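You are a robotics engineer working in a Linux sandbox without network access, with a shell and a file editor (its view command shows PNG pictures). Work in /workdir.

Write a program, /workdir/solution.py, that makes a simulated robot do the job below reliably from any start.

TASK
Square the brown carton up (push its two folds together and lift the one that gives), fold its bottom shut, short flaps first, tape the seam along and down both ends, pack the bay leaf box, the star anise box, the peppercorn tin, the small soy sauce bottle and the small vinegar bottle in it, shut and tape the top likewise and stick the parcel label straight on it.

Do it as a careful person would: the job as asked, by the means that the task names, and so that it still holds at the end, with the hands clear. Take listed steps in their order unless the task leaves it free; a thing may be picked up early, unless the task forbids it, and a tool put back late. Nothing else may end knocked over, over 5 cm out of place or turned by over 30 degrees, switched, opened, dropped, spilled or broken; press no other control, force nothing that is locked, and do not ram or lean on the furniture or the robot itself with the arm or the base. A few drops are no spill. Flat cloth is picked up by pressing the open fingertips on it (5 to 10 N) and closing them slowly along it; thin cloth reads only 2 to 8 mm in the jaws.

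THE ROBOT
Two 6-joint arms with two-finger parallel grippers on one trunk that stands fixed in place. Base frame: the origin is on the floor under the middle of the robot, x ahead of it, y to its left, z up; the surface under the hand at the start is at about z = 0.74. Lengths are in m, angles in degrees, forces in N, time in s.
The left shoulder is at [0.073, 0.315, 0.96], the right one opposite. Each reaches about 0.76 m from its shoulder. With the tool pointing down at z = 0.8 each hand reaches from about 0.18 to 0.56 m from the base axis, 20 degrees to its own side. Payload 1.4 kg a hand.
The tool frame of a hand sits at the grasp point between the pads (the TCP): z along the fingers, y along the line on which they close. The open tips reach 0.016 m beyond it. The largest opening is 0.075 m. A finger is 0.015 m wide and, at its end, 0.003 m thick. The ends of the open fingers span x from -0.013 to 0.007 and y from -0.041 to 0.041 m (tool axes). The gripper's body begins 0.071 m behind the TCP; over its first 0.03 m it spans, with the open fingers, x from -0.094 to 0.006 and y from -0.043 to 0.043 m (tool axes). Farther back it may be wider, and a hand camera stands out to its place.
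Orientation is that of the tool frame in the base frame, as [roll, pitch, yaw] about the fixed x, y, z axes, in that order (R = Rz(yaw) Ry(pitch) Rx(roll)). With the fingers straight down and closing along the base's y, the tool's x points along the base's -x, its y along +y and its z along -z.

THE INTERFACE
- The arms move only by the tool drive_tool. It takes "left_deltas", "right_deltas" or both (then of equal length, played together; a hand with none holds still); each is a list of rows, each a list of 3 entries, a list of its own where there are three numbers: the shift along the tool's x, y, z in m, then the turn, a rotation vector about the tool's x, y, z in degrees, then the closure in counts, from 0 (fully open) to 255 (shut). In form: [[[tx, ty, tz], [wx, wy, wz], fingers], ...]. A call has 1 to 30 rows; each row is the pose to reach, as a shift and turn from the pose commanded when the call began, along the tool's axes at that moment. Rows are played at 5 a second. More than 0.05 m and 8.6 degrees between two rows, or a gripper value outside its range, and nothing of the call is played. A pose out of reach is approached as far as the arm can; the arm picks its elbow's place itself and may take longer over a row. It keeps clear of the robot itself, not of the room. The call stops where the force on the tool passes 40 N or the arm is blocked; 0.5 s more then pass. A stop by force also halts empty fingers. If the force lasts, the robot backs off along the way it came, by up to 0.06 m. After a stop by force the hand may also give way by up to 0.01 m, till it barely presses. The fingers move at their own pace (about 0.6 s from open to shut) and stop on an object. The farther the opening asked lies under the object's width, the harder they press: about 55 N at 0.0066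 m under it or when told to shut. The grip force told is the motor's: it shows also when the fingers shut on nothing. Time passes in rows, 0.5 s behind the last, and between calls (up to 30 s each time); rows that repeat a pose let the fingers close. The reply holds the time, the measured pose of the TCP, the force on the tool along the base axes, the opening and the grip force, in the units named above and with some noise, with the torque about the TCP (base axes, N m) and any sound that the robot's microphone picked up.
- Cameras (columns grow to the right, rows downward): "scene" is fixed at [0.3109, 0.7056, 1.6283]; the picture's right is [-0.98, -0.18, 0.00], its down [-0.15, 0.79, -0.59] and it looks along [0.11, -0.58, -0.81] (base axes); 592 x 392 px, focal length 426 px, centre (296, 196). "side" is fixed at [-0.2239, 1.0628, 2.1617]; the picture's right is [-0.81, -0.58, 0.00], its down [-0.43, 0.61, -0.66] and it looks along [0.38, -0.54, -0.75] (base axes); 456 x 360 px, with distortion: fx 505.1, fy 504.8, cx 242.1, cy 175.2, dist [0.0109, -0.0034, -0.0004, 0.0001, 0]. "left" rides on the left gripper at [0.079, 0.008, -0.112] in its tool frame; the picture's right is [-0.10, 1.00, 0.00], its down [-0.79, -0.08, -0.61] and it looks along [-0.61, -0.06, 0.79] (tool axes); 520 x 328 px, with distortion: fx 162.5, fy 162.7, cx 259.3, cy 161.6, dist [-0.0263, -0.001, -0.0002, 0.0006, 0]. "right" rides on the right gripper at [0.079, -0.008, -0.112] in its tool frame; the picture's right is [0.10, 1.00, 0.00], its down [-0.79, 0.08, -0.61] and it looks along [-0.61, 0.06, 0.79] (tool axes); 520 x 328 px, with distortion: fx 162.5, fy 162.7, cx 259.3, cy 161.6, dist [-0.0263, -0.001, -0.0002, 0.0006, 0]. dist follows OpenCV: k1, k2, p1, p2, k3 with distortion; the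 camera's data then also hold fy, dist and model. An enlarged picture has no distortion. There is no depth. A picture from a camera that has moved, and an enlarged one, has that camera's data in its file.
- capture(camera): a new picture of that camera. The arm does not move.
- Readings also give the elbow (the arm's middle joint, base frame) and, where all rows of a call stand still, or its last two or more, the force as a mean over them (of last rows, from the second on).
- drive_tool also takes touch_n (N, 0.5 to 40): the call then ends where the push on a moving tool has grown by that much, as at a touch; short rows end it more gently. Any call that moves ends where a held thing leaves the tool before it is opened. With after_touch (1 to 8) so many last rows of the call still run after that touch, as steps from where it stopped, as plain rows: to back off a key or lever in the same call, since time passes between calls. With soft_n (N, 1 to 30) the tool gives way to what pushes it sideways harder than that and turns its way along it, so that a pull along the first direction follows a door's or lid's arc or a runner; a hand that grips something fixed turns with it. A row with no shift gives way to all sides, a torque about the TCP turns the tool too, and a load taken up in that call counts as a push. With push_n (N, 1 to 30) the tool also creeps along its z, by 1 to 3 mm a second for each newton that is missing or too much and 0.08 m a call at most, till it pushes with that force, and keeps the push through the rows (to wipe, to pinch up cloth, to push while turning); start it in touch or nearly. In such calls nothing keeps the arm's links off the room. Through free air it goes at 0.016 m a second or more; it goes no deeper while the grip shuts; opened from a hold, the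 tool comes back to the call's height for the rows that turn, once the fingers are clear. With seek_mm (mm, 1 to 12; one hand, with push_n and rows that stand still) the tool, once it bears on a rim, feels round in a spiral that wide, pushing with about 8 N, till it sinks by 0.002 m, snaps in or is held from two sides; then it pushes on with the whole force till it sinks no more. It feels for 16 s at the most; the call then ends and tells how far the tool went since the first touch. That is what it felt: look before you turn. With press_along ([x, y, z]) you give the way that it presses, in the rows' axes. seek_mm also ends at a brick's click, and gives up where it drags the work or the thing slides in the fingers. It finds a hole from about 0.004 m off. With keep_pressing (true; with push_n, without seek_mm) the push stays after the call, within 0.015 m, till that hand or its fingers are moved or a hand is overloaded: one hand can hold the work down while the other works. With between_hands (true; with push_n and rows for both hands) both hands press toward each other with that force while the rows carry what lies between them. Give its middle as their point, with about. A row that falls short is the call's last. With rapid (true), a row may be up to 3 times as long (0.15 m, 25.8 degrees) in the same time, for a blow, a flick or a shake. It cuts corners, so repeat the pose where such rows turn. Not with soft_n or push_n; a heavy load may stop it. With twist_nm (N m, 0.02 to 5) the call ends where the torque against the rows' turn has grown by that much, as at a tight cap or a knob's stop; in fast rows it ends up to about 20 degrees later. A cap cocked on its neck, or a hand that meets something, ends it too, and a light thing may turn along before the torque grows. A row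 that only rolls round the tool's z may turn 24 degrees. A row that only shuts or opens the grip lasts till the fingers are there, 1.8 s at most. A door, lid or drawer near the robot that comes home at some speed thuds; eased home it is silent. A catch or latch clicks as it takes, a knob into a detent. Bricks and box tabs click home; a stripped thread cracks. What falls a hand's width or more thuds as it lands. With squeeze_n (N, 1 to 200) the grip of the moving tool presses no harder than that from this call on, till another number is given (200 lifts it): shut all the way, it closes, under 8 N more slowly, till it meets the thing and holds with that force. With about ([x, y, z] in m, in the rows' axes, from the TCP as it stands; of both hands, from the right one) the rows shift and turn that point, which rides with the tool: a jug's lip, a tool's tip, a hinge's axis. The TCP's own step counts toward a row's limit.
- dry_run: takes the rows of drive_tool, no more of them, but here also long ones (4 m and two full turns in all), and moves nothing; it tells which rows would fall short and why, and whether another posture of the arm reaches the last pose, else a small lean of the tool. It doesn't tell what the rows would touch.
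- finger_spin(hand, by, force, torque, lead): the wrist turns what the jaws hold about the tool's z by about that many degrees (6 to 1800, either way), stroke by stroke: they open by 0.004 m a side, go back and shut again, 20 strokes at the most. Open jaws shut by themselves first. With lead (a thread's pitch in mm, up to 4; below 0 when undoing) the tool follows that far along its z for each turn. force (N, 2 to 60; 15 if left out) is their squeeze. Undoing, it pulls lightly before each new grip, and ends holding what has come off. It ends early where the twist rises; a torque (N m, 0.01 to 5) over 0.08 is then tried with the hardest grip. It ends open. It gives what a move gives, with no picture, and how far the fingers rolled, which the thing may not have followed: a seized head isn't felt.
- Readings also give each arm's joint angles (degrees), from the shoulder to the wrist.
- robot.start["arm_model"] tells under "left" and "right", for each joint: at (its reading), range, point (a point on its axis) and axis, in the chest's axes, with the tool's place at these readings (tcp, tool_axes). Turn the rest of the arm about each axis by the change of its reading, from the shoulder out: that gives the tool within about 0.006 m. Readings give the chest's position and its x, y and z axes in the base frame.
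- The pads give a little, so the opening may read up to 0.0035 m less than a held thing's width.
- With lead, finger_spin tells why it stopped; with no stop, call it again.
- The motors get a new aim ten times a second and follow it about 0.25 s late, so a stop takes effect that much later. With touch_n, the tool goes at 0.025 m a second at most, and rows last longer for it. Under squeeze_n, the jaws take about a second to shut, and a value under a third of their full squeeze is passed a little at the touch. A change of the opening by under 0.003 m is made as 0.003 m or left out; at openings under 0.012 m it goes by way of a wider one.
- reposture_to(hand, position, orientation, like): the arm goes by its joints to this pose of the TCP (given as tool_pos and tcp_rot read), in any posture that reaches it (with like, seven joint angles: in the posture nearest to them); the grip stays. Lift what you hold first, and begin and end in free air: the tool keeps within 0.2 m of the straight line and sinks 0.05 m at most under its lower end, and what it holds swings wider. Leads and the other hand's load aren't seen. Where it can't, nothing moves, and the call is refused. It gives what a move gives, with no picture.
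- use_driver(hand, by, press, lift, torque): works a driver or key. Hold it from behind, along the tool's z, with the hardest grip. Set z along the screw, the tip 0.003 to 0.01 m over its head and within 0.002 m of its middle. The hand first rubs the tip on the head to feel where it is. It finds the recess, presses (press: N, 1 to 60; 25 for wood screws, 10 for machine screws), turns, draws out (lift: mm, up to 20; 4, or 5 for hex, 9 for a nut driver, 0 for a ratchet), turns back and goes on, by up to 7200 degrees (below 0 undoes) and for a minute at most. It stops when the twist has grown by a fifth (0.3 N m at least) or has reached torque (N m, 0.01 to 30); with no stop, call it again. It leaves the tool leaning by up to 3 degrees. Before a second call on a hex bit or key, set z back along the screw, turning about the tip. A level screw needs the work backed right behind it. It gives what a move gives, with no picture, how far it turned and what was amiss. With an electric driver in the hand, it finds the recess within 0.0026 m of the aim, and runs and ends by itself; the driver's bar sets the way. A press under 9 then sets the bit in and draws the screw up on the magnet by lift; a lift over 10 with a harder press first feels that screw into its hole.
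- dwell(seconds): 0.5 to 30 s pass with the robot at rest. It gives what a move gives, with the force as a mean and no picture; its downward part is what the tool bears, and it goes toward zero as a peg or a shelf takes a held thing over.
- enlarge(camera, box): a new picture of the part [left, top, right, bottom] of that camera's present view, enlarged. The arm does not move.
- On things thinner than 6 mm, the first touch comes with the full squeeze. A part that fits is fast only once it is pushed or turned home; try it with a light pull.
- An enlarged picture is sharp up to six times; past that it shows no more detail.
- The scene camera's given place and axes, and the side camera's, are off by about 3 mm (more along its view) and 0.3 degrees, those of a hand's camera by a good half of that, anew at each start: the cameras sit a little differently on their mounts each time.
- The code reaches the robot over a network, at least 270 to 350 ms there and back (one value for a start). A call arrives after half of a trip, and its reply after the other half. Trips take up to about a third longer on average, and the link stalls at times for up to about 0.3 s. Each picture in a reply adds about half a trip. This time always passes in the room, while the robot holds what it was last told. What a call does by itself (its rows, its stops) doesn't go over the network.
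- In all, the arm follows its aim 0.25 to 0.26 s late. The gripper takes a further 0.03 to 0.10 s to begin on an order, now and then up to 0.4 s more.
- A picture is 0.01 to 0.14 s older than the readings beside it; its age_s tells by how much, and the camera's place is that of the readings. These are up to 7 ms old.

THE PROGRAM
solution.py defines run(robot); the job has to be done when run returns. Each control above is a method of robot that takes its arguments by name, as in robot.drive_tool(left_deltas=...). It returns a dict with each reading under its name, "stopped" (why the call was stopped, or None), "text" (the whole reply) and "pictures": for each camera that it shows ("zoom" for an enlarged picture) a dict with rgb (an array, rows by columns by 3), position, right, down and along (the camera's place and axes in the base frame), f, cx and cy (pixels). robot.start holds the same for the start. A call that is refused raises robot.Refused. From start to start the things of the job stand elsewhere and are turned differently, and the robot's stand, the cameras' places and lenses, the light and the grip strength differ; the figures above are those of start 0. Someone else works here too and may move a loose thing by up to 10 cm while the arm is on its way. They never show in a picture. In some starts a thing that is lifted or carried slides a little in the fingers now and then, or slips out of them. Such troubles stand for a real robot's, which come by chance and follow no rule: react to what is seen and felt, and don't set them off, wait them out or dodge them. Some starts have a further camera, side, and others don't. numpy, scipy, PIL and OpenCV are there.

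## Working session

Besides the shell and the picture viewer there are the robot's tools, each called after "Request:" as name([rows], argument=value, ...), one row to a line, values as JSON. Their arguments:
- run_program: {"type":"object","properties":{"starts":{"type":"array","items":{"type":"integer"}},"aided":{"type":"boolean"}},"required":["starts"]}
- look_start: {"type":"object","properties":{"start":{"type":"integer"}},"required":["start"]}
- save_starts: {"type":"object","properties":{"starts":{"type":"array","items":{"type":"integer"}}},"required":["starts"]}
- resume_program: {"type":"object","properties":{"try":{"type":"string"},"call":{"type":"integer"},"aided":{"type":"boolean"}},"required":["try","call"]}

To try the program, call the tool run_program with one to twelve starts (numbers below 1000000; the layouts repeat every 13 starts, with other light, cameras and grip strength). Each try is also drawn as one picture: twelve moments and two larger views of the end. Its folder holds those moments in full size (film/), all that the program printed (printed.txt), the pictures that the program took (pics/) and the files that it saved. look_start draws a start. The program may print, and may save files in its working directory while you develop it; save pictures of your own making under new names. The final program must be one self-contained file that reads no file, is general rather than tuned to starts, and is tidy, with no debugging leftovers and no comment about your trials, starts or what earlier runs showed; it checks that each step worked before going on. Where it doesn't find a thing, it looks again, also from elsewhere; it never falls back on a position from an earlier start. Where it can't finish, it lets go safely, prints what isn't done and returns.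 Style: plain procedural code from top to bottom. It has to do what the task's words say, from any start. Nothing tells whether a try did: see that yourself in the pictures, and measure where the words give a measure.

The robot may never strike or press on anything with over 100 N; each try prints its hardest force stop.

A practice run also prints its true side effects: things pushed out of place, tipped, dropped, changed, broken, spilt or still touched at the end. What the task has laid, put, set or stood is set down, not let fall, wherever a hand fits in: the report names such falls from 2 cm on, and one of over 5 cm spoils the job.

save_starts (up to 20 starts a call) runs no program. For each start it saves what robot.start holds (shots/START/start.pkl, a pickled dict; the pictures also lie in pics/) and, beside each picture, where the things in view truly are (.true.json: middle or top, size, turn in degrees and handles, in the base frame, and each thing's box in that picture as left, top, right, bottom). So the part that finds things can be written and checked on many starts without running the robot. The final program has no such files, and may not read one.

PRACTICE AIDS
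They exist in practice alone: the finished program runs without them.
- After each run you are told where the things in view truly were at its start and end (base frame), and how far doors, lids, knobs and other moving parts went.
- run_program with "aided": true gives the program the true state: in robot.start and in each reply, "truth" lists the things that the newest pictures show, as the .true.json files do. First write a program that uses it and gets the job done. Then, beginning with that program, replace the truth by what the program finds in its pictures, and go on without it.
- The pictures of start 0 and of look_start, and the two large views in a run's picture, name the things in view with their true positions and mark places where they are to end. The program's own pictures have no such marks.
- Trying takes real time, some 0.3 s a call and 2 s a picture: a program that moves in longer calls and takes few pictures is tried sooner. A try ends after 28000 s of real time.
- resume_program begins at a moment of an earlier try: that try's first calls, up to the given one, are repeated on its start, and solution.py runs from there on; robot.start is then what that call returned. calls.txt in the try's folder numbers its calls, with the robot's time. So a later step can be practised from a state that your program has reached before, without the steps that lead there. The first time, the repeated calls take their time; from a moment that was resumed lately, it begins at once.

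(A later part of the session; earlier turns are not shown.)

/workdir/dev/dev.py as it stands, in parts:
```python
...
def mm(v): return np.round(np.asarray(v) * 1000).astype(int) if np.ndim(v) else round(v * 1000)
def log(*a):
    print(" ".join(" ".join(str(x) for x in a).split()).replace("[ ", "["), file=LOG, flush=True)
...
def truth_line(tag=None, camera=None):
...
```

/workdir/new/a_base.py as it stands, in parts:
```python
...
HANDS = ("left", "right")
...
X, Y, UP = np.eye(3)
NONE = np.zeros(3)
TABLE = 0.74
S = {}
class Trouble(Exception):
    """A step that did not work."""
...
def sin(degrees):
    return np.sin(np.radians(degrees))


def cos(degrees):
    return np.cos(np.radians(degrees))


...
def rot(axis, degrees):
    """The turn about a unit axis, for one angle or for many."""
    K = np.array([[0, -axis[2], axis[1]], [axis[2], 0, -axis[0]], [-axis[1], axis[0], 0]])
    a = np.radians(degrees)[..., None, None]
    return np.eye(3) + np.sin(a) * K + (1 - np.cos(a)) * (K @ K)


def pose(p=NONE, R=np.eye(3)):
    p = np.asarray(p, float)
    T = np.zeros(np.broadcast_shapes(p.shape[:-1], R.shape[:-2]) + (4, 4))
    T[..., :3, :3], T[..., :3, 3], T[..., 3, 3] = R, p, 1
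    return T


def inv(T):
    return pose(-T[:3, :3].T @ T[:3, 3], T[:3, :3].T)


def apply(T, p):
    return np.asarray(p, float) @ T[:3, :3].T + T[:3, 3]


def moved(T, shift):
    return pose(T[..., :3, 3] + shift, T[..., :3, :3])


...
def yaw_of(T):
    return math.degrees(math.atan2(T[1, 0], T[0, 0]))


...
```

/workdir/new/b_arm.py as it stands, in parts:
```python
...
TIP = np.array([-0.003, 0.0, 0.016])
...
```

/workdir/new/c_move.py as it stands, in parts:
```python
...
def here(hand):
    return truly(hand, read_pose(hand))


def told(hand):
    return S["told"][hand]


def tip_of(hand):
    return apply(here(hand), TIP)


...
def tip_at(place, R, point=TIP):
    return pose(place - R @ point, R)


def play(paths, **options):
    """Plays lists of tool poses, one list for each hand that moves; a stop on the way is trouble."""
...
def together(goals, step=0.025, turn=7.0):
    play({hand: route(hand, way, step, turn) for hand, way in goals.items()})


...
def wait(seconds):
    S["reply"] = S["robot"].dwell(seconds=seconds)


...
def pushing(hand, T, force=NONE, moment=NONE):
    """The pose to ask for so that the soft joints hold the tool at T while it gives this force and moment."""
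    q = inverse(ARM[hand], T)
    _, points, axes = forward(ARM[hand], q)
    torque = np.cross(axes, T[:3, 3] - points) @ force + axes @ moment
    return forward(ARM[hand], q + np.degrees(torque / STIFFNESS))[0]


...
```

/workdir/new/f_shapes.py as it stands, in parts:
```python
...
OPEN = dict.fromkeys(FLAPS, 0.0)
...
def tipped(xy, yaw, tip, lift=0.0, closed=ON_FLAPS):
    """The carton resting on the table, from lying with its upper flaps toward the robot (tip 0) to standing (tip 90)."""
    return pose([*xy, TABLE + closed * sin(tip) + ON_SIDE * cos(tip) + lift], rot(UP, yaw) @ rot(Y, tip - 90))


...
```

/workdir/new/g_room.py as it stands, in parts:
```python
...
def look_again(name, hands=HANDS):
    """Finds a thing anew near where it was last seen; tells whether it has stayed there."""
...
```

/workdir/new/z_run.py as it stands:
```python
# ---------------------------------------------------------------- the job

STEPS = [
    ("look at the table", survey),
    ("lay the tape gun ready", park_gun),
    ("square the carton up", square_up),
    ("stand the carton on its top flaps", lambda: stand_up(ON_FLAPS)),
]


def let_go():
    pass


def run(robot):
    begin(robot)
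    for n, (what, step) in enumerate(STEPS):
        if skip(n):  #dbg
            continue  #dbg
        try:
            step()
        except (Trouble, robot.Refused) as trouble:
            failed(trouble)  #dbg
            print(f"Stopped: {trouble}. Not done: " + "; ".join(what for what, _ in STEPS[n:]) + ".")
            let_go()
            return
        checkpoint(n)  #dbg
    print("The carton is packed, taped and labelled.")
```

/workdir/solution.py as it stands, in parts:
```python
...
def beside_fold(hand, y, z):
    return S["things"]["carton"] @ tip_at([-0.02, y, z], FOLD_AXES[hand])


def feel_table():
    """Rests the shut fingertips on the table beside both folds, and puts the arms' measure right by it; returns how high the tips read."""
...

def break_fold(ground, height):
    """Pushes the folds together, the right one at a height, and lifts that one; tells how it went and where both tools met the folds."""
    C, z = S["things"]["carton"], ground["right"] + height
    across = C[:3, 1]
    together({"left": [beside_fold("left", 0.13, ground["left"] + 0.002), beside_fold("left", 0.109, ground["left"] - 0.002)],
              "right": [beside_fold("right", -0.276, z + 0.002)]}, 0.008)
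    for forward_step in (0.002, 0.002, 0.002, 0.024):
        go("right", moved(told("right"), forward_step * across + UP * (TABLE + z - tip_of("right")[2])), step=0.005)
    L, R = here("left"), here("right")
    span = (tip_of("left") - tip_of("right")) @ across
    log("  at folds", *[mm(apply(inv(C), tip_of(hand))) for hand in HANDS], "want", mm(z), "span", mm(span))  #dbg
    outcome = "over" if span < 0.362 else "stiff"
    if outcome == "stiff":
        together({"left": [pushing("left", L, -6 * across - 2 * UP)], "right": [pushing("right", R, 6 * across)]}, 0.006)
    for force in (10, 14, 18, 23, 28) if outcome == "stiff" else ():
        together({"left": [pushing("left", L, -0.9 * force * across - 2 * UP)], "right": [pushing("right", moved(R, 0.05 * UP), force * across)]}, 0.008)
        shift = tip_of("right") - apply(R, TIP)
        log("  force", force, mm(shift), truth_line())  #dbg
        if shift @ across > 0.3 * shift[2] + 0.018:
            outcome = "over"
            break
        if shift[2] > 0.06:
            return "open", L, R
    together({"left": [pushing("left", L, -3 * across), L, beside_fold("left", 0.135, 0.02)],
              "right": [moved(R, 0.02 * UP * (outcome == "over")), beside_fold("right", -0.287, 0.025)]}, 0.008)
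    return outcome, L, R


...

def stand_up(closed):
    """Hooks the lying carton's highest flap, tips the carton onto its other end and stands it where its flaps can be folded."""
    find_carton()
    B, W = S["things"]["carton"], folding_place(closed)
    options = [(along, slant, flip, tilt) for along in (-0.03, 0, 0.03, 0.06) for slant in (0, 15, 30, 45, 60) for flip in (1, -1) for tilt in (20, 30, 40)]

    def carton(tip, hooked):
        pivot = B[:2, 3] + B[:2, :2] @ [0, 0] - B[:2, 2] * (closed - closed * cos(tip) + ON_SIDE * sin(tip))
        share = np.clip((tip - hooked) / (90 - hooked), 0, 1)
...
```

```bash
cd /workdir; cat dev/dev.py dev/stub.py mk.py last.sh; cat tmp/nl.py; sed -n 1,140p exp/common.py
```

```text
# ---------------------------------------------------------------- development only
import pickle, copy, os, time, traceback
np.set_printoptions(precision=3, suppress=True, linewidth=220)
LOG = open("log.txt", "w"); SHOTS = []; D = dict(truth={}, fresh={}, shift=np.zeros(3), n=0, kept=[])
def mm(v): return np.round(np.asarray(v) * 1000).astype(int) if np.ndim(v) else round(v * 1000)
def log(*a):
    print(" ".join(" ".join(str(x) for x in a).split()).replace("[ ", "["), file=LOG, flush=True)
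def said(): return " ".join(l for l in S["reply"]["text"].split("\n") if not l.startswith(("left", "right", "chest", "time")))
def after_call(paths):
    s = said()
    if s and s not in ("heard: rip",): log("   said", S["reply"]["time_s"], s[:200])
    D["rips"] = D.get("rips", 0) + s.count("rip")
def note(reply):
    D["fresh"] = {t["name"]: t for t in reply.get("truth") or []}; D["truth"].update(D["fresh"]); D["recent"] = {**D.get("recent", {}), **D["fresh"]}
def after_look(reply, picture): note(reply)
def aided(): return bool(D["truth"])
TRUE_NAMES = {"gun": "red tape gun", "label": "parcel label", "carton": "brown carton"}
def true_miss(name, T):
    t = D["truth"].get(TRUE_NAMES.get(name, name))
    if not t: return ""
    e = T[:2, 3] - t["centre"][:2]
    if name == "carton" and not S["upper"]: D["shift"] = np.r_[e, 0]
    return f"miss {mm(e)} {wrap(yaw_of(T) - t['yaw'] - 90 * (name == 'carton')):.0f}"
def keep(tag, im):
    im = cv2.resize(np.ascontiguousarray(im[..., ::-1]), (520, 344), interpolation=cv2.INTER_AREA)
    cv2.putText(im, tag, (4, 16), cv2.FONT_HERSHEY_SIMPLEX, 0.55, (0, 255, 255), 2); SHOTS.append(im)
    k = (len(SHOTS) - 1) // 9 * 9; ims = SHOTS[k:k + 9]; n = 3 if len(ims) > 4 else 2
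    ims = ims + [np.zeros_like(im)] * (-len(ims) % n)
    cv2.imwrite(f"m{k//9}.jpg", np.vstack([np.hstack(ims[i:i + n]) for i in range(0, len(ims), n)]), [1, 88])
def shot(tag, camera=None, place=None, radius=0.2):
    camera = camera or list(S["whole"])[-1]
    camera = camera if camera in HANDS or camera in S["whole"] else "scene"
    place = S["things"]["carton"][:3, 3] + 0.03 * UP if place is None else place
    picture = look(camera, place, radius); keep(tag, picture["rgb"]); return picture
def peek(camera="scene"): note(S["robot"].capture(camera=camera))
def true_carton():
    """(pose, lying) from the truth, shifted into the program's own frame, nearest in turn to what it believes."""
    B, f = S["things"]["carton"], D["recent"]
    t = f.get("brown carton inside")
    if abs(B[2, 2]) > 0.9 and t:
        xy, yaw = np.array(t["top"][:2]), t["yaw"] + 90
    elif "brown carton" in f:
        t = f["brown carton"]; xy, yaw = np.array(t["centre"][:2]), t["yaw"] + 90
    else: return None
    mine = yaw_of(B) if abs(B[2, 2]) > 0.9 else math.degrees(math.atan2(-B[1, 2], -B[0, 2]))
    return pose([*(xy + D["shift"][:2]), B[2, 3]], rot(UP, wrap(yaw - mine, 180)) @ B[:3, :3])
def truth_line(tag=None, camera=None):
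    if not (aided() and CHATTY): return ""
    D["recent"] = {}
    shot(tag, camera) if tag else peek()
    f = D["recent"]; t = f.get("brown carton inside") or f.get("brown carton"); s = ""
    if t: s = f"c={mm(np.array((t.get('top') or t['centre'])) + D['shift'])} y={t['yaw'] + 90:.0f} t={t.get('tilt', 0)} "
    for n in ("left", "right", "back"):
        if f"brown carton {n} wall" in f: s += f"{n[0]}w={f[f'brown carton {n} wall']['now']:.0f} "; break
    for end in ("bottom", "top"):
        s += end[0].upper() + ":" + ",".join(f"{n[0]}{f[k]['now']:.0f}" for n in ("left", "right", "front", "back") for k in [f"brown carton {n} {end} flap"] if k in f) + " "
    return s
def record(tag, pictures):
    D["n"] += 1
    pickle.dump(dict(tag=tag, pictures=[{k: v for k, v in p.items() if k != "colours"} for p in pictures], truth=D["recent"], shift=D["shift"], true=true_carton() if aided() and S["upper"] else None, all=D["truth"],
                     S={k: S.get(k) for k in ("things", "upper", "lower", "edges", "wood")}), open(f"rec{D['n']:02d}.pkl", "wb"))
def skip(n):
    if n == 0 and RESUME:
        robot = S["robot"]; state, arm, read, d = pickle.load(open(f"/workdir/runs/{RESUME[0]}/ck{RESUME[1]}.pkl", "rb"))
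        S.update(state, robot=robot); ARM.update(arm); READ.update(read); D.update(d, n=0)
    if n == 0 and not RESUME: note(S["robot"].start)
    return bool(RESUME) and n <= RESUME[1] or n > LAST
def checkpoint(n):
    wait(0.5); log(f"CHECK {n} {STEPS[n][0]} t={S['reply']['time_s']} cpu={time.process_time():.0f}")
    pickle.dump(({k: v for k, v in S.items() if k not in ("robot", "last seen in")}, ARM, READ, D), open(f"ck{n}.pkl", "wb"))
def failed(trouble):
    log("FAILED", trouble, traceback.format_exc().split("\n")[-12:-2:2])
    if "carton" in S["things"]:
        for camera in S["whole"]: shot("failed", camera, radius=0.3)
_load_arms = load_arms
def load_arms(start):
    if RESUME:
        state, arm, read, d = pickle.load(open(f"/workdir/runs/{RESUME[0]}/ck{RESUME[1]}.pkl", "rb")); ARM.update(arm); READ.update(read)
    else: _load_arms(start)
def find_carton(tag=""):
    D["recent"] = {}
    before = S["things"]["carton"]
    pictures = glance(before[:3, 3], 0.22); record(tag, pictures)
    B = true_carton(); S["things"]["carton"] = B
    log("  carton", mm(B[:3, 3]), "moved", mm(B[:2, 3] - before[:2, 3]), round(apart(before, B)[1]))
    return apart(before, B)[0] < 0.02
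#!/usr/bin/env python3
"""mk.py [-r try ckpt] [-l last] [-q] [extra files]  |  mk.py final"""
import sys,glob,re,py_compile
a=sys.argv[1:]; resume=None; last=99; chatty=True; extra=[]
final=a==['final']
while a and not final:
    x=a.pop(0)
    if x=='-r': resume=(glob.glob('/workdir/runs/'+a.pop(0)+'*')[0].split('/')[-1],int(a.pop(0)))
    elif x=='-l': last=int(a.pop(0))
    elif x=='-q': chatty=False
    else: extra.append(x)
src=''.join(open(f).read() for f in sorted(glob.glob('/workdir/new/[a-y]_*.py'))); run=open('/workdir/new/z_run.py').read()
if final: out=''.join(l for l in (src+run).splitlines(True) if '#dbg' not in l)
else: out=src+f'RESUME={resume!r}; LAST={last}; CHATTY={chatty}\n'+open('/workdir/dev/dev.py').read()+run+''.join(open(f).read() for f in extra)
open('/workdir/solution.py','w').write(out); py_compile.compile('/workdir/solution.py',doraise=True)
if resume:
    t=re.search(rf'CHECK {resume[1]} .* t=([\d.]+)',open(f'/workdir/runs/{resume[0]}/log.txt').read()).group(1)
    print(resume[0],[l.strip() for l in open(f'/workdir/runs/{resume[0]}/calls.txt') if abs(float(l.split()[1])-float(t))<0.11])
#!/bin/bash
d=$(ls -d /workdir/runs/* | sort -V | tail -1); echo $d; cat $d/log.txt; rm -f /workdir/tmp/m?.jpg; cp $d/m*.jpg /workdir/tmp/ 2>/dev/null; tail -n 5 $d/printed.txt | cut -c1-300; date +%T
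import glob,pickle,json,sys,time,os
for f in sorted(glob.glob('/workdir/new/[a-y]_*.py')): exec(compile(open(f).read(),f,'exec'))
np.set_printoptions(precision=3,suppress=True,linewidth=220)
log=print
st=pickle.load(open('/workdir/shots/0/start.pkl','rb')); load_arms(st)
def layout(n):
    D={}
    for f in glob.glob(f'/workdir/shots/{n}/pics/*.true.json'):
        for t in json.load(open(f))['things']: D[t['name']]=t
    if 'brown carton' not in D:
        t=D['brown carton inside']; D['brown carton']=dict(centre=list(np.round(np.array(t['top'])+rot(UP,t['yaw']+90)@[0.044,0,-0.076],3)),yaw=t['yaw'])
    return D
def rawpic(path):
    c=json.load(open(path.replace('.png','.json'))); c={k:(np.array(v) if isinstance(v,list) else v) for k,v in c.items()}
    c['rgb']=cv2.imread(path)[...,::-1].copy(); return c
LAY=pickle.load(open('/workdir/tmp/L.pkl','rb'))
def lay_things(n):
    D=LAY[n]; t=D['brown carton']; C=placed(*t['centre'][:2],TABLE,t['yaw']+90); TH={'carton':C}
    g=D.get('red tape gun'); TH['gun']=placed(*g['centre'][:2],GUN_LYING,g['yaw']) if g else C@placed(0,-0.345,0.029,0)
    l=D['parcel label']; TH['label']=placed(*l['centre'][:2],0.815,l['yaw'])
    TH['board']=pickle.load(open('/workdir/tmp/boards.pkl','rb'))[n]
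    for k,gd in GOODS.items():
        if k in D: TH[k]=placed(*D[k]['centre'][:2],0.744+gd['size'][2]/2,D[k]['yaw'])
    return TH
def lay_blocks(TH,but=()):
    bl=[block(pose(),[0.2,-1,0.6],[1.2,1,TABLE]),block(TH['label'],[-0.06,-0.03,-0.075],[0.06,0.087,0.0]),block(TH['label'],[-0.038,-0.057,-0.002],[0.038,0,0.0]),block(TH['board'],[-0.16,-0.21,-0.05],[0.16,0.21,0.003])]
    bl[-1]=block(TH['board'],[-0.212,0,-0.1],[0.212,0.305,0.003])
    if 'gun' not in but: bl+=gun_blocks(TH['gun'])
    return bl+[block(TH[k],-g['size']/2,g['size']/2) for k,g in GOODS.items() if k in TH and k not in but]

TABLE=0.74
def tool(z, xdir):
    z=unit(z); x=unit(np.asarray(xdir,float)-z*np.dot(xdir,z))
    return np.column_stack([x,np.cross(z,x),z])
def tip(p,R,off=(-0.003,0,0.016)):
    return pose(np.asarray(p,float)-R@np.array(off),R)
def pushc(hand,T,f=(0,0,0)):
    return loaded(hand,T,[(T[:3,3],-np.asarray(f,float))])
def tips(tag,*hands):
    r=S['reply']
    log(f"[{tag}] t={r['time_s']}", *[f"{h} tip={apply(here(h),[-0.003,0,0.016])} lag={np.round((here(h)[:3,3]-S['cmd'][h][:3,3])*1000)} F={r[h+'_contact_force']} w={r[h+'_grip_width']}" for h in hands], [l for l in r['text'].split('\n') if not l.startswith(('left','right','chest','time'))] or '')
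def ctr():
    out=[]
    for n,t in S['fresh'].items():
        if n=='brown carton': out.insert(0,f"c={t['centre']} yaw={t['yaw']} tilt={t['tilt']} z={t['foot_top_z']}")
        elif 'now' in t: out.append(''.join(w[0] for w in n.split()[2:]).replace('f','F',1 if 'front' in n else 0)+f"={t['now']:.0f}")
        elif 'carton' in n and 'inside' not in n: out.append(str(t))
    log('   truth', ' '.join(out))
def flat_frame():
    t=S['truth']['brown carton']
    return pose([t['centre'][0],t['centre'][1],TABLE],rot(UP,t['yaw']+90))
def true_blocks():
    out=[block(np.eye(4),[0.22,-1,0.6],[1.2,1,TABLE])]
    for k,t in S['truth'].items():
        if 'size' in t and 'centre' in t and 'carton' not in k:
            h=np.array(t['size'])/2; out.append(block(pose(t['centre'],rot(UP,t['yaw'])),-h,h))
    out.append(block(pose([0.64,0.03,TABLE],rot([0,1,0],25)),[0,-0.2,0],[0.02,0.2,0.28]))
    return out
def pinchR(s,psi,eps,roll=0,Rc=np.eye(3)):
    e=np.array([math.cos(math.radians(eps)),0,-math.sin(math.radians(eps))])
    z=math.cos(math.radians(psi))*np.array([0,-s,0])+math.sin(math.radians(psi))*e
    return Rc@tool(z,e)@rot(UP,roll)
SIDES=(('left',1),('right',-1))
def both(goals,step=0.025,turn=7,**o):
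    rs={h:route(h,g,step,turn) for h,g in goals.items()}
    return play(rs,**o)
def two(tag,p,r=0.22):
    shot(tag,'scene',p,r); a=dict(S['fresh']); shot(tag,'side',p,r*1.1); S['fresh']={**a,**S['fresh']}; log(tag); ctr()
def one(tag,cam,p,r=0.22):
    shot(tag,cam,p,r); log(tag); ctr()
def tipz(h): return apply(here(h),[-0.003,0,0.016])[2]-TABLE
def peek(cam='scene'):
    note_truth(S['robot'].capture(camera=cam))
def shear():
    f=S['fresh']
    for n in ('left','right'):
        if f'brown carton {n} wall' in f: return f[f'brown carton {n} wall']['now']
    return 180-f['brown carton back wall']['now']
def square_up(hold=120,goal=0.45):
    robot=S['robot']; U=-0.02
    C=flat_frame(); Rc=C[:3,:3]; S['C']=C
    RL=Rc@tool([0.3,-0.9,-1],[-1,0,0]); RR=Rc@tool([0.3,0.65,-1],[-1,0,0])
    def L(v,w): return tip(apply(C,[U,v,w]),RL)
    def R(v,w): return tip(apply(C,[U,v,w]),RR)
    play({'left':route('left',[L(0.13,0.15),L(0.13,0.03)],0.025),'right':route('right',[R(-0.25,0.15),R(-0.27,0.03)],0.025)},{'left':SHUT,'right':SHUT})
    play({'left':route('left',[L(0.13,-0.006)],0.008),'right':route('right',[R(-0.275,-0.006)],0.008)}); tips('down','left','right')
    zl,zr=tipz('left'),tipz('right'); d=C[:3,1]; h=0.008
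    play({'left':route('left',[L(0.125,zl+0.002),L(0.104,zl)],0.005),'right':route('right',[R(-0.275,zr+h+0.003),R(-0.266,zr+h+0.003)],0.005)})
    for k in range(3):
        go('right',moved(S['cmd']['right'],0.006*d+UP*(zr+h-tipz('right'))))
    log('h',tipz('right')-zr); tips('touch','left','right')
    sh=np.array([max(0,goal-C[0,3]),0,0])
    if sh[0]>0.005:
        play({h:route(h,[moved(S['cmd'][h],sh)],0.005) for h in HANDS})
        go('right',moved(S['cmd']['right'],UP*(zr+h-tipz('right')))); log('h',tipz('right')-zr)
    TL,TR=here('left'),here('right')
    play({'left':route('left',[pushc('left',TL,-6*d-2*UP)],0.005),'right':route('right',[pushc('right',TR,7*d)],0.005)})
    for f in (13,18,24):
        play({'right':route('right',[pushc('right',moved(TR,0.035*UP+0.002*d),f*d-0.05*f*UP)],0.008),'left':route('left',[pushc('left',TL,-0.85*f*d-2*UP)],0.008)})
        peek(); th=shear(); log('f',f,th)
        if th>5: break
    def arc(a): return pose(TR[:3,3]+0.15*(1-math.cos(math.radians(a)))*d+(0.15*math.sin(math.radians(a))-0.005-0.012*min(a,90)/90)*UP,rot(Rc[:,0],min(a,70)*0.3)@TR[:3,:3])
    A=np.arange(17.5,124,2.5)
    path=[pushc('right',arc(a),max(3,8-a*0.05)*(d*math.cos(math.radians(min(a,40)*0.6))-UP*math.sin(math.radians(min(a,40)*0.6)))) for a in A]
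    lpath=[pushc('left',tip(apply(TL,[-0.003,0,0.016]),rot(Rc[:,0],-np.clip(a-60,0,12))@TL[:3,:3]),-4*d-3*UP) for a in A]
    play({'right':path,'left':lpath}); tips('over','left','right'); peek(); ctr()
    for k in range(0,hold,30): robot.dwell(seconds=30)
    play({'right':[arc(a) for a in np.arange(115,35,-5)]}); peek(); ctr()
def other(h): return 'left' if h=='right' else 'right'
def opening(h): return 0.075*(1-S['grip'][h]/255)
def travel(hand,T,blocks,grip=None,load=None,**o):
    w=max(opening(hand),0.075*(1-grip/255) if grip is not None else 0)
    path,room=passage(hand,S['cmd'][hand],T,blocks,outline(other(hand),S['cmd'][other(hand)]),w,load)
    if room<0.2: log('travel',hand,'room',round(room,2))
    return play({hand:path},None if grip is None else {hand:grip},**o)
def standing(xy,yaw,h=0.1265): return pose([xy[0],xy[1],TABLE+h],rot(UP,yaw))
def tipnow(h): return apply(here(h),TIP)
def along_plan(A,poses,a):
    k=int(np.clip(np.searchsorted(A,a)-1,0,len(A)-2))
    return blend(poses[k],poses[k+1],(a-A[k])/(A[k+1]-A[k]))
LIFT={'left':0.009,'right':0.002}
def press(B,jobs,off,Rs,look=True):
    """jobs: hand -> (flap, angle, along, radius, force in flap frame, hold); off: hand -> extra shift in the flap frame"""
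    goals={}; want={}
    for h,(name,a,al,rad,f,hold) in jobs.items():
        Fr=flap_frame(B,name,a)[:3,:3]
        want[h]=on_flap(B,name,a,al,rad)+LIFT[h]*UP
        goals[h]=[moved(pushc(h,tip(want[h],Rs[h]),Fr@np.array(f,float)),Fr@off[h])]
    both(goals,step=0.008)
    s=''
    for h,(name,a,al,rad,f,hold) in jobs.items():
        e=flap_frame(B,name,a)[:3,:3].T@(tipnow(h)-want[h])
        s+=f" {h[0]}{a} o={np.round(off[h]*1000)} e={np.round(e*1000)}"
        off[h]=np.clip(off[h]-e*([0.4,0,0.7] if hold else [0.4,0.8,0.5]),[-0.01,-0.035,-0.02],[0.01,0.02,0.02])
    if look: peek(); s+=' '+brief()
    log(s.replace('.','').replace('  ',' ') if 0 else ' '.join(s.replace('. ',' ').replace('.]',']').split()))
def lying(C): return C@pose([0,0,0.0785],rot([0,1,0],-90))
def flap_grip(name,along,beta,eps,flip,deep=0.012,a=0):
    R=rot([1,0,0],-eps)@aim([-math.sin(math.radians(beta)),0,-math.cos(math.radians(beta))],[0,flip,0])
    return flap_frame(np.eye(4),name,a)@pose([along,CARD/2,FLAP-deep],R)
def stand_path(c0,yaw0,c1,yaw1,n=30,lift=0.012,h0=0.0785,h1=0.1265):
    out=[]
    for i in range(n+1):
        s=i/n; a=90*s; sy=s*s*(3-2*s)
        h=h1*math.sin(math.radians(a))+h0*math.cos(math.radians(a))+lift*min(1,4*s)
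        xy=np.array(c0[:2])+(np.array(c1[:2])-c0[:2])*s
        out.append(pose([*xy,TABLE+h],rot(UP,yaw0+(yaw1-yaw0)*sy)@rot([0,1,0],a-90)))
    return out
def true_standing(h=0.1265):
    peek(); t=S['truth']['brown carton inside']; return standing(t['top'],(t['yaw']+90+60)%180-60,h)
def fold_plan(B,lower,names,A,extra=(),rad=0.058):
    room=true_blocks(); paths={}
    for h,s in SIDES:
        name=names[h]; short=name in HANDS; o=other(h); out=flap_frame(B,name,0)[:3,1]
        wall=block(standing(B[:2,3],0,B[2,3]-TABLE),[-0.3,-s*0.1,0.2],[0.3,s*0.0,0.5])
        stops=[(on_flap(B,name,max(a,0),0,rad,0.003+(0.035 if a<0 else 0))+LIFT[h]*UP,room+carton_blocks(B,(max(a,0),0) if short else (90,max(a,0)),lower)+[wall],outline(o,paths[o][i]) if o in paths else None) for i,a in enumerate(A)]
        paths[h],sc=plan(h,stops,lambda i,R:3*np.maximum(R[:,:,2]@out+0.35,0)**2,2.0); log(h,name,'score',round(sc,2),inverse(h,paths[h][0])[0].round(),inverse(h,paths[h][-1])[0].round(),paths[h][0][:3,2].round(2),paths[h][-1][:3,2].round(2))
    return paths
def fold_short(B,lower,look=True):
    A=[-12,0,20,45,70,90,110,125,140]; names={h:h for h in HANDS}
    P=fold_plan(B,lower,names,A); bl=true_blocks()+carton_blocks(B,(0,0),lower)
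    for h in ('right','left'): travel(h,P[h][0],bl,grip=SHUT)
    o={h:np.zeros(3) for h in HANDS}
    for a in (0,10,20,30,42,54,66,78,92,106,120,134,138):
        f=np.interp(a,[0,10,40,75,100,140],[0,4.5,5.5,5.5,4.5,3.5])
        press(B,{h:(h,a,0,0.058,(0,-f,0),0) for h in HANDS},o,{h:along_plan(A,P[h],a)[:3,:3] for h in HANDS},look)
    robot=S['robot']; robot.dwell(seconds=5)
    both({h:P[h][:2:-1]+[moved(P[h][3],[0,0,0.04])] for h in HANDS},step=0.015)
def fold_long(B,lower,look=True):
```

```bash
cd /workdir; cat runs/072*/log.txt | cut -c1-220; echo; grep -n "^h \|^f \|touch\|down" runs/030_start13/log.txt | cut -c1-260; sed -n 140,230p exp/common.py
```

```text
seen carton [0.412 0.045 0.74 ] -2 0.59 miss [-7 -2] -1
touched -0.012 3 3
flaws 3506 2628 [0.4 -0.1 -0.3 3.8 2.3 -0.7] [-0.1 0. -0.1 2.7 -1.5 -2.3] [0.1 0.1]
seen carton [0.411 0.046 0.74 ] -2 1.08 miss [-8 -1] -1
at folds [-20 111 2] [-19 -260 4] want 9 span 370
force 10 [-5 5 47] c=[367 56 834] y=-2 t=0 lw=2 B:l0,r-0,f0,b0 T:l0
force 14 [-3 6 50] c=[368 57 835] y=-2 t=0 lw=2 B:l0,r-0,f0,b0 T:l0
force 18 [-1 7 52] c=[368 57 835] y=-1 t=0 lw=2 B:l0,r-0,f0,b0 T:l0
force 23 [-2 9 53] c=[368 57 836] y=-1 t=0 lw=2 B:l0,r-0,f-0,b0 T:l0
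force 28 [0 11 56] c=[369 58 836] y=-1 t=0 lw=2 B:l0,r-0,f-0,b0 T:l0
seen carton [0.409 0.051 0.74 ] 0 0.6 miss [-8 -3] 1
at folds [-15 109 7] [-15 -261 7] want 11 span 370
force 10 [-4 5 47] c=[364 58 832] y=-2 t=0 lw=2 B:l0,r-0,f0,b0 T:l-0
force 14 [-12 37 62] c=[365 61 819] y=-2 t=0 lw=2 B:l0,r0,f-0,b0 T:l0
over [-8 1 0] c=[365 62 818] y=-3 t=0 lw=2 B:l0,f0,b0 T:l0,f0
CHECK 2 square the carton up t=335.3 cpu=6
carton [410 60 818] moved [1 13] 3
place [0.428 -0.147] 0 score 0.68
place [0.403 -0.16 ] 5 score 0.66
stand-up right 0 45 -1 30 0.67
at flap [-4 -4 -3] c=[366 63 818] y=-3 t=0 lw=2 B:l0,r0,f0,b0 T:l0,f0
hooked c=[366 63 818] y=-3 t=0 lw=2 B:l0,f0,b0 T:l0,f0,b0
FAILED the carton's flap was missed ['Traceback (most recent call last):', ' step()', ' File "solution.py", line 1400, in <lambda>', ' ~~~~~~~~^^^^^^^^^^', ' raise Trouble("the carton\'s flap was missed")']

1:[down] t=6.7 left tip=[0.4021 0.1777 0.7488] lag=[ 1.  1. 15.] F=[-5.3, 4.5, 10.5] w=0.0 right tip=[ 0.396  -0.2275  0.7422] lag=[2. 0. 8.] F=[-1.9, -0.2, 4.5] w=0.0 
2:h 0.006572615090692291
3:[touch] t=12.4 left tip=[0.404  0.1574 0.7509] lag=[3. 6. 2.] F=[1.9, 5.5, 3.7] w=0.0 right tip=[ 0.3928 -0.2129  0.7488] lag=[ -2. -12.  -5.] F=[1.1, -5.7, 0.5] w=0.0 
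4:f 13 2.0
5:f 18 14.9
10:[touch] t=163.4 left tip=[0.426  0.1548 0.8223] lag=[4. 4. 4.] F=[0.2, 2.2, 2.5] w=0.06 right tip=[ 0.4191 -0.0883  0.8194] lag=[ 1. -3.  1.] F=[-1.4, -3.0, 3.3] w=0.06 
def fold_long(B,lower,look=True):
    A=[-12,0,20,45,70,90]; names=dict(left='far',right='near')
    P=fold_plan(B,lower,names,A); bl=true_blocks()+carton_blocks(B,(88,0),lower)
    R=lambda h,a: along_plan(A,P[h],a)[:3,:3]
    Rs=lambda l,r: dict(left=R('left',l),right=R('right',r))
    travel('right',tip(on_flap(B,'near',0,0,0.03,0.04),R('right',0)),bl); travel('left',P['left'][0],bl)
    o={h:np.zeros(3) for h in HANDS}; Z=(0,0,0); cs=lambda a: math.cos(math.radians(a))
    press(B,dict(left=('far',0,0,0.058,Z,0),right=('near',0,0,0.025,Z,0)),o,Rs(0,0),look)
    for a in (10,20,30,42,54,66,78,90): press(B,dict(left=('far',a,0,0.058,(0,-6,0),0),right=('near',0,0,0.025,(0,-5*cs(a),0),1)),o,Rs(a,0),look)
    o={h:np.zeros(3) for h in HANDS}
    go('right',tip(on_flap(B,'near',0,0,0.03,0.02),R('right',0)),tip(on_flap(B,'near',0,0,0.06,0.02),R('right',0)),step=0.015)
    press(B,dict(left=('far',90,0,0.058,(0,-11,0),1),right=('near',0,0,0.058,Z,0)),o,Rs(90,0),look)
    for a in (10,20,30,42,54,66,78,90,92): press(B,dict(left=('far',90,0,0.058,(0,-11,4*cs(a)),1),right=('near',a,0,0.058,(0,-6,0),0)),o,Rs(90,a),look)
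    S['robot'].dwell(seconds=5)
    play({h:[tip(on_flap(B,n,a,0,0.06,0.01)+LIFT[h]*UP,R(h,90)) for a in range(88,20,-6)] for h,n in names.items()})
def brief(end=None):
    f=S['fresh']; t=f.get('brown carton inside'); end=end or S.get('end','bottom')
    s=f"c={t['top'][:2]} y={t['yaw']+90:.0f} " if t else ''
    try: s+=f"sh={shear():.0f} "
    except Exception: pass
    return s+' '.join(f"{n[0]}={f[k]['now']:.0f}" for n in ('left','right','front','back') for k in [f'brown carton {n} {end} flap'] if k in f)
def heading2(B): return math.degrees(math.atan2(B[1,0],B[0,0]))
def wrench(hand,T,f=(0,0,0),m=(0,0,0)):
    q=inverse(hand,T)[0]; F,p,a=forward(hand,q)
    tau=np.cross(a,T[:3,3]-p)@np.asarray(f,float)+a@np.asarray(m,float)
    return forward(hand,q+np.degrees(tau/STIFF))[0]

def servo(goals,off,look=True,gain=0.7,tag=''):
    """goals: hand -> (T, force, moment, free direction or None)"""
    both({h:[moved(wrench(h,T,f,m),off[h])] for h,(T,f,m,free) in goals.items()},step=0.008)
    s=tag
    for h,(T,f,m,free) in goals.items():
        e=tipnow(h)-apply(T,TIP); s+=f" {h[0]} o={np.round(off[h]*1000)} e={np.round(e*1000)}"
        if free is not None: e=e-free*(e@free)
        off[h]=np.clip(off[h]-gain*e,-0.03,0.03)
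    if look: peek(); s+=' '+brief()
    log(' '.join(s.replace('. ',' ').replace('.]',']').split()))
def tip_plan(h,B,name,A,upper,lower,balls,rad=0.058,along=0,opening=0.0):
    room=true_blocks(); out=flap_frame(B,name,0)[:3,1]
    stops=[(on_flap(B,name,max(a,0),along,rad,0.003+(0.035 if a<0 else 0))+LIFT[h]*UP,room+carton_blocks(B,{**upper,name:max(a,0)},lower),balls) for a in A]
    P,sc=plan(h,stops,lambda i,R:3*np.maximum(R[:,:,2]@out+0.35,0)**2,2.0,opening)
    log(h,name,'score',round(sc,2),inverse(h,P[0])[0].round(),inverse(h,P[-1])[0].round())
    return P
def brace_plan(h,B,name,upper,lower,balls,rad=-0.012):
    room=true_blocks()+carton_blocks(B,upper,lower); F=flap_frame(B,name,0); out=F[:3,1]
    stops=[(on_flap(B,name,0,0,rad,o)+LIFT[h]*UP,room,balls) for o in (0.04,0.003)]
    P,sc=plan(h,stops,lambda i,R:3*np.maximum(R[:,:,2]@out+0.5,0)**2,3.0)
    log(h,'brace',name,'score',round(sc,2),inverse(h,P[1])[0].round(),P[1][:3,2].round(2))
    return P
def push_at(h,B,name,a,R,f,rad=0.058,along=0):
    return tip(on_flap(B,name,a,along,rad)+LIFT[h]*UP,R),-f*flap_frame(B,name,a)[:3,1],(0,0,0),None
def pad_plan(h,B,name,A,upper,lower,balls,rad=0.058,along=0,w=0.04,room=None):
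    room=true_blocks() if room is None else room; out=flap_frame(B,name,0)[:3,1]
    k=3*list(FLAPS).index(name)
    def around(a):
        bl=carton_blocks(B,upper,lower); F=flap_frame(B,name,max(a,0))
        return room+bl[:k]+bl[k+2:]+[block(F,[-0.1,-0.02,0.004],[0.1,-0.01,0.07])]
    stops=[(on_flap(B,name,max(a,0),along,rad,0.001+(0.018 if a<0 else 0))+LIFT[h]*UP,around(a),balls) for a in A]
    point=lambda R: TIP+np.outer(np.sign(R[:,:,1]@out),[0,w/2,0])
    def wish(i,R):
        square=1-np.abs(R[:,:,1]@out)
        return (6 if A[i]<50 else 1.5)*square**2+3*np.maximum(R[:,:,2]@out+0.1,0)
    P,sc=plan(h,stops,wish,2.0,w,point,lambda R: np.abs(R[:,:,1]@out)>0.55)
    return P,sc
def pinch_score(h,B,name,along,beta,flip,a,upper,lower,balls=None,room=(),w=0.004):
    T=B@flap_grip(name,along,beta,0,flip,0.015,a)
    bl=carton_blocks(B,{**upper,name:a},lower); del bl[3*list(FLAPS).index(name)+1]
    return T,ease(h,T[None,:3,3],T[None,:3,:3],bl+list(room),balls,w)[0]

Z3=(0,0,0)
def pad_fold(h,B,name,up,lower,held,Theld,steps,force,A,c,w=0.04,along=0.0):
    """h pushes a flap with a pad while the other hand holds the far flap at Theld"""
    P,sc=pad_plan(h,B,name,A,up,lower,outline(held,Theld),w=w,along=along); log(h,name,'score',round(sc,2),P[1][:3,2].round(2),P[1][:3,1].round(2))
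    out=flap_frame(B,name,0)[:3,1]; sgn=np.sign(P[1][:3,1]@out)
    travel(h,moved(P[0],0.04*UP),true_blocks()+carton_blocks(B,up,lower),grip=counts(w)); go(h,P[0],step=0.012)
    off={h:np.zeros(3),held:S['cmd'][held][:3,3]-Theld[:3,3]}
    for a in steps:
        R=along_plan(A,P,a)[:3,:3]; T=moved(tip(on_flap(B,name,a,along,0.058,0.001)+LIFT[h]*UP,R),-sgn*R[:,1]*w/2)
        f=-np.interp(a,*force)*flap_frame(B,name,a)[:3,1]; flat=f*[1,1,0]
        servo({h:(T,f,Z3,None),held:(Theld,-2*UP-flat,Z3,UP)},off,tag=f'{name[0]}{a}')
        if a in (45,steps[-1]): shot(f'{name}{a}','scene',c,0.22)
    S['robot'].dwell(seconds=2)
    back=[T for T,a in zip(P,A) if 20<a<steps[-1]][::-1]
    both({h:back[:2 if steps[-1]>100 else 9]+[moved(back[1],0.06*UP)],held:[Theld]},step=0.015); peek(); log(brief())
SHORT=((0,12,24,36,48,62,76,90,105,120,134,146,150),([0,12,40,75,100,140],[0,1.5,6.5,6.5,5,5.5]),[-12,0,25,55,75,95,120,145])
LEVEL=((0,12,24,36,48,62,76,90,98),([0,12,40,75,100,140],[0,1.5,6.5,6.5,5,5.5]),[-12,0,25,55,75,98])
LONG=((0,12,24,36,48,62,76,90,96),([0,12,24,40,75,100],[0.5,3.5,6,7.5,7.5,7.5]),[-12,0,25,55,75,92])
def robot_wait(t): S['reply']=S['robot'].dwell(seconds=t)
def lifted(h,T): return moved(T,LIFT[h]*UP)
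def pad_plan(h,B,name,A,upper,lower,balls,rad,along=0,w=0.04,room=None):
    room=true_blocks() if room is None else room; out=flap_frame(B,name,0)[:3,1]; k=3*list(FLAPS).index(name); bl=carton_blocks(B,upper,lower)
```

```bash
cd /workdir; cat > tmp/ed.py <<'EOF'
import re
s=open('new/i_open.py').read()
a=s.index('def break_fold'); b=s.index('def stand_up')
s=s[:a]+'''def keep_heights(heights, shifts=dict.fromkeys(HANDS, NONE), tries=1):
    """Shifts the hands and brings their fingertips to these heights above the table."""
    for _ in range(tries):
        misses = {hand: TABLE + heights[hand] - tip_of(hand)[2] for hand in HANDS}
        if tries > 1 and max(map(abs, misses.values())) < 0.0005:
            break
        together({hand: [moved(told(hand), shifts[hand] + misses[hand] * UP)] for hand in HANDS}, 0.005)


def fold_arc(R, angle):
    """The right tool, which met the flat carton's fold at R, where that fold is when the walls have opened by an angle."""
    C = S["things"]["carton"]
    shift = 0.15 * (1 - cos(angle)) * C[:3, 1] + (0.15 * sin(angle) - 0.017 * min(angle / 90, 1)) * UP
    return pose(R[:3, 3] + shift, rot(C[:3, 0], 0.3 * min(angle, 70)) @ R[:3, :3])


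def break_fold(ground, height, force):
    """Pushes the folds together, the right one at a height, and lifts that one; tells how it went and where both tools met the folds."""
    across, heights = S["things"]["carton"][:3, 1], {"left": ground["left"] + 0.0005, "right": ground["right"] + height}
    together({"left": [beside_fold("left", 0.128, heights["left"])], "right": [beside_fold("right", -0.28, heights["right"])]}, 0.008)
    keep_heights(heights, tries=6)
    for _ in range(4):
        keep_heights(heights, {"left": -0.006 * across, "right": 0.008 * across})
    keep_heights(heights, tries=5)
    L, R = here("left"), here("right")

    def span():
        return np.linalg.norm(tip_of("left") - tip_of("right"))

    def squeeze(angle, push):
        together({"left": [pushing("left", L, -0.85 * push * across - 2 * UP)], "right": [pushing("right", fold_arc(R, angle), push * (across - 0.05 * UP))]}, 0.008)
        log("  squeeze", angle, push, mm(tip_of("right") - apply(R, TIP)), mm(tip_of("left") - apply(L, TIP)), "span", mm(span()), truth_line())  #dbg

    flat = span()
    log("  at folds", *[mm(apply(inv(S["things"]["carton"]), tip_of(hand))) for hand in HANDS], "want", mm(heights["right"]), "span", mm(flat))  #dbg
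    outcome = "over" if flat < 0.362 else None
    for angle, push in ((0, 7), (12, 12), (12, force), (22, 0.8 * force), (34, 8)):
        if outcome is None:
            squeeze(angle, push)
            outcome = "over" if flat - span() > 0.012 + angle / 2000 else None
    if outcome is None and flat - span() > 0.011:
        return "open", L, R
    together({"left": [pushing("left", L, -3 * across), L, beside_fold("left", 0.135, 0.02)],
              "right": [moved(R, 0.02 * UP * (outcome == "over")), beside_fold("right", -0.287, 0.025)]}, 0.008)
    return outcome, L, R


def square_up():
    """Opens the flat carton and leans it far over the other way until its creases keep it square."""
    ground, height, force = feel_table(), 0.007, 18
    for _ in range(8):
        outcome, L, R = break_fold(ground, height, force)
        if outcome == "open":
            break
        height, force = (height - 0.0015, force) if outcome == "over" else (height + 0.001, 23)
        look_again("carton")
    else:
        raise Trouble("the carton does not open")
    C = S["things"]["carton"]
    ahead, across = C[:3, 0], C[:3, 1]
    angles = np.linspace(37, 122, 26)
    play({"right": [pushing("right", fold_arc(R, a), max(3, 8 - a / 20) * rot(ahead, -24) @ across) for a in angles],
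          "left": [pushing("left", tip_at(apply(L, TIP), rot(ahead, -np.clip(a - 60, 0, 12)) @ L[:3, :3]), -4 * across - 3 * UP) for a in angles]})
    log("  over", mm(tip_of("right") - apply(fold_arc(R, angles[-1]), TIP)), truth_line("over"))  #dbg
    for _ in range(4):
        wait(30)
    play({"right": [fold_arc(R, a) for a in range(115, 50, -6)], "left": [moved(here("left"), 0.003 * k * (across + 1.5 * UP)) for k in range(11)]})
    S["upper"], S["lower"] = dict(OPEN), dict(OPEN)
    S["things"]["carton"] = tipped(apply(C, [0, (inv(C) @ L @ pose(TIP))[1, 3] - 0.113, 0])[:2], yaw_of(C), 0)
    log("  square", truth_line("square"))  #dbg


'''+s[b:]
open('new/i_open.py','w').write(s)
EOF
python3 tmp/ed.py; ./mk.py -r 071 1 dev/stub.py
```

```text
071_start0 ['54 138.5 s dwell']
```

Request:
resume_program(try="071_start0", call=54, aided=true)

```text
start 0: the program ran to its end; ended at 430 s after 117 calls; force stops 0; side effects: none; picture: runs/073_start0/film.png
truly, at the start (base frame, m): brown carton middle [0.419, 0.047, 0.742], turned -91.0 degrees; bay leaf box middle [0.67, 0.404, 0.76], turned 139.0 degrees; brown carton inside top [0.375, 0.048, 0.818], turned -91.0 degrees; star anise box middle [0.585, 0.306, 0.764], turned 139.0 degrees; peppercorn tin middle [0.497, 0.33, 0.772], turned 139.0 degrees; small soy sauce bottle middle [0.633, 0.49, 0.784], turned 139.0 degrees; small vinegar bottle middle [0.564, 0.41, 0.784], turned 139.0 degrees; parcel label middle [0.461, -0.459, 0.815], turned -94.0 degrees; label feeder middle [0.487, -0.461, 0.777], turned -94.0 degrees; red tape gun middle [0.469, -0.287, 0.769], turned -4.0 degrees; brown carton right bottom flap middle [0.33, -0.136, 0.744], turned to -0.0 degrees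 (shut 90.0, open 0.0); brown carton back bottom flap middle [0.327, -0.101, 0.751], turned to 0.0 degrees (shut 90.0, open 0.0); brown carton back wall middle [0.416, -0.103, 0.751], turned to 178.0 degrees (shut 90.0, open 0.0); brown carton back top flap middle [0.504, -0.105, 0.751], turned to 0.0 degrees (shut 90.0, open 0.0)
truly, at the end (base frame, m): brown carton middle [0.361, -0.134, 0.866], turned -90.0 degrees; bay leaf box middle [0.67, 0.404, 0.76], turned 139.0 degrees; brown carton inside top [0.437, -0.134, 0.911], turned -90.0 degrees; star anise box middle [0.585, 0.306, 0.764], turned 139.0 degrees; peppercorn tin middle [0.497, 0.33, 0.772], turned 139.0 degrees; small soy sauce bottle middle [0.633, 0.49, 0.784], turned 139.0 degrees; small vinegar bottle middle [0.564, 0.41, 0.784], turned 139.0 degrees; parcel label middle [0.461, -0.459, 0.815], turned -94.0 degrees; brown carton back bottom flap middle [0.513, -0.148, 0.955], turned to 1.0 degrees (shut 90.0, open 0.0); brown carton right bottom flap middle [0.437, -0.252, 0.951], turned to 0.0 degrees (shut 90.0, open 0.0); brown carton back wall middle [0.514, -0.148, 0.866], turned to 95.2 degrees (shut 90.0, open 0.0); brown carton front bottom flap middle [0.361, -0.134, 0.955], turned to 0.4 degrees (shut 90.0, open 0.0); brown carton right wall middle [0.437, -0.252, 0.866], turned to 84.8 degrees (shut 90.0, open 0.0); brown carton left bottom flap middle [0.438, -0.029, 0.951], turned to 0.2 degrees (shut 90.0, open 0.0); brown carton left wall middle [0.438, -0.029, 0.866], turned to 84.8 degrees (shut 90.0, open 0.0); brown carton back top flap middle [0.513, -0.148, 0.778], turned to 0.4 degrees (shut 90.0, open 0.0)
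truly, parts that move: brown carton right bottom flap turns from 90 (shut) to 0 (open) degrees: -0 at the start, -0 to 0.1 on the way, 0 at the end; brown carton back bottom flap turns from 90 (shut) to 0 (open) degrees: 0 at the start, -2.2 to 1 on the way, 1 at the end; brown carton back wall turns from 90 (shut) to 0 (open) degrees: 178 at the start, 46.8 to 178 on the way, 95.2 at the end; brown carton back top flap turns from 90 (shut) to 0 (open) degrees: 0 at the start, 0 to 0.4 on the way, 0.4 at the end; brown carton left bottom flap turns from 90 (shut) to 0 (open) degrees: 0 at the start, 0 to 0.2 on the way, 0.2 at the end; brown carton left wall turns from 90 (shut) to 0 (open) degrees: 2 at the start, 2 to 133.2 on the way, 84.8 at the end; brown carton front bottom flap turns from 90 (shut) to 0 (open) degrees: 0 at the start, 0 to 0.4 on the way, 0.4 at the end; brown carton left top flap turns from 90 (shut) to 0 (open) degrees: 0 at the start, 0 to 0.2 on the way, 0.2 at the end
The carton is packed, taped and labelled.
```

```bash
cd /workdir; ./last.sh | cut -c1-200
```

```text
/workdir/runs/073_start0
seen carton [0.413 0.046 0.74 ] -2 0.53 miss [-6 -1] -1
touched -0.012 3 3
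flaws 3506 2627 [0.4 -0.1 -0.3 3.8 2.3 -0.7] [-0.1 0. -0.1 2.7 -1.5 -2.3] [0.1 0.1]
seen carton [0.411 0.046 0.74 ] -2 1.08 miss [-8 -1] -1
at folds [-19 113 2] [-20 -257 9] want 9 span 370
squeeze 0 7 [-1 2 0] [-1 0 0] span 369 c=[367 50 820] y=-2 t=0 lw=2 B:l0,r-0,f0,b0 T:l0
squeeze 12 12 [-5 4 23] [-2 -1 1] span 366 c=[366 55 826] y=-2 t=0 lw=2 B:l0,r-0,f0,b0 T:l0
squeeze 12 18 [-2 6 26] [-2 -2 1] span 363 c=[367 55 827] y=-2 t=0 lw=2 B:l0,r-0,f0,b0 T:l0
squeeze 22 14.4 [-1 8 45] [-2 -1 1] span 365 c=[368 61 832] y=-2 t=0 lw=2 B:l0,r-0,f0,b0 T:l0
squeeze 34 8 [6 11 68] [-1 1 0] span 367 c=[370 67 839] y=-1 t=0 lw=2 B:l0,r-0,f-0,b0 T:l0
seen carton [0.412 0.056 0.74 ] -1 0.59 miss [-9 0] -0
at folds [-17 110 3] [-18 -260 11] want 10 span 370
squeeze 0 7 [0 1 0] [-1 0 1] span 369 c=[368 58 820] y=-1 t=0 lw=2 B:l0,r0,f0,b0 T:l0
squeeze 12 12 [-3 4 22] [-1 -2 1] span 366 c=[368 63 826] y=-1 t=0 lw=2 B:l0,r0,f0,b0 T:l0
squeeze 12 23 [-4 8 26] [-2 -4 2] span 360 c=[367 65 828] y=-1 t=0 lw=2 B:l0,r0,f0,b0 T:l0
squeeze 22 18.400000000000002 [-1 9 44] [-2 -2 2] span 363 c=[368 69 832] y=-1 t=0 lw=2 B:l0,r0,f0,b0 T:l0
squeeze 34 8 [3 12 68] [-1 1 1] span 367 c=[369 76 839] y=0 t=0 lw=2 B:l0,r0,f0,b0 T:l0
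seen carton [0.409 0.072 0.74 ] 0 0.79 miss [-9 0] -0
at folds [-17 113 2] [-19 -257 11] want 11 span 371
squeeze 0 7 [-2 1 0] [0 0 0] span 369 c=[365 75 820] y=0 t=0 lw=2 B:l0,r0,f0,b0 T:l0
squeeze 12 12 [-4 4 23] [-2 -2 0] span 366 c=[364 79 826] y=-1 t=0 lw=3 B:l0,r0,f0,b0 T:l0
squeeze 12 23 [-4 10 30] [-3 -4 1] span 359 c=[363 75 819] y=-1 t=0 lw=14 B:l0,r0,f0,b0 T:l0
squeeze 22 18.400000000000002 [-2 17 55] [-3 -3 1] span 356 c=[364 74 819] y=0 t=0 lw=24 B:l0,r0,f0,b0 T:l0
squeeze 34 8 [0 26 77] [-2 -1 0] span 354 c=[364 74 819] y=0 t=0 lw=34 B:l0,r0,f0,b0 T:l0
over [1 -2 2] c=[371 57 825] y=-1 t=0 lw=132 B:l0,r0,b0 T:l0,r0
square c=[371 62 818] y=-1 t=0 lw=90 B:l0,r0,f0 T:l0,r0
CHECK 2 square the carton up t=389.7 cpu=7
carton [416 61 818] moved [7 -11] 1
place [0.428 -0.147] 0 score 0.68
place [0.403 -0.16 ] 5 score 0.66
stand-up right 0 45 -1 30 0.67
at flap [-4 -3 -3] c=[371 62 818] y=-1 t=0 lw=90 B:l0,r0,f0,b0 T:b0
hooked c=[433 65 885] y=-3 t=0 lw=88 B:l0,r0,f0,b-1 T:b0
stood c=[428 -134 911] y=0 t=0 lw=85 B:l0,r0,f0,b1 T:b0
CHECK 3 stand the carton on its top flaps t=429.8 cpu=9
The carton is packed, taped and labelled.
19:18:31
```

```bash
cd /workdir
cat > x/fold1.py <<'EOF'
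def probe():
    ground = feel_table()
    across = S["things"]["carton"][:3, 1]
    for height in (0.0135, 0.012, 0.0105, 0.009):
        heights = {"left": ground["left"] - 0.0005, "right": ground["right"] + height}
        together({"left": [beside_fold("left", 0.128, heights["left"])], "right": [beside_fold("right", -0.28, heights["right"])]}, 0.008)
        keep_heights(heights, tries=6)
        for _ in range(4):
            keep_heights(heights, {"left": -0.006 * across, "right": 0.008 * across})
        keep_heights(heights, tries=5)
        L, R = here("left"), here("right")
        span = lambda: np.linalg.norm(tip_of("left") - tip_of("right"))
        flat = span()
        log("at folds", height, *[(1000 * apply(inv(S["things"]["carton"]), tip_of(hand))).round(1) for hand in HANDS], "span", mm(flat), truth_line())
        if flat > 0.36:
          for angle, push in ((0, 7), (7, 9), (7, 12), (7, 15), (7, 18), (7, 22)):
            together({"left": [pushing("left", L, -0.85 * push * across - 2 * UP)], "right": [pushing("right", fold_arc(R, angle), push * (across - 0.05 * UP))]}, 0.008)
            line_ = truth_line()
            log("  squeeze", angle, push, mm(tip_of("right") - apply(R, TIP)), mm(tip_of("left") - apply(L, TIP)), "span", mm(span()), line_[:45])
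            if flat - span() > 0.015 or "lw=2 " not in line_ and "lw=3 " not in line_: break
        together({"left": [pushing("left", L, -5 * across - 2 * UP)], "right": [pushing("right", R, 4 * across)]}, 0.008)
        together({"left": [L, beside_fold("left", 0.135, 0.02)], "right": [R, beside_fold("right", -0.287, 0.025)]}, 0.008)
        look_again("carton")
STEPS[2] = ("probe", probe)
EOF
./mk.py -r 071 1 -l 2 dev/stub.py x/fold1.py
```

```text
071_start0 ['54 138.5 s dwell']
```

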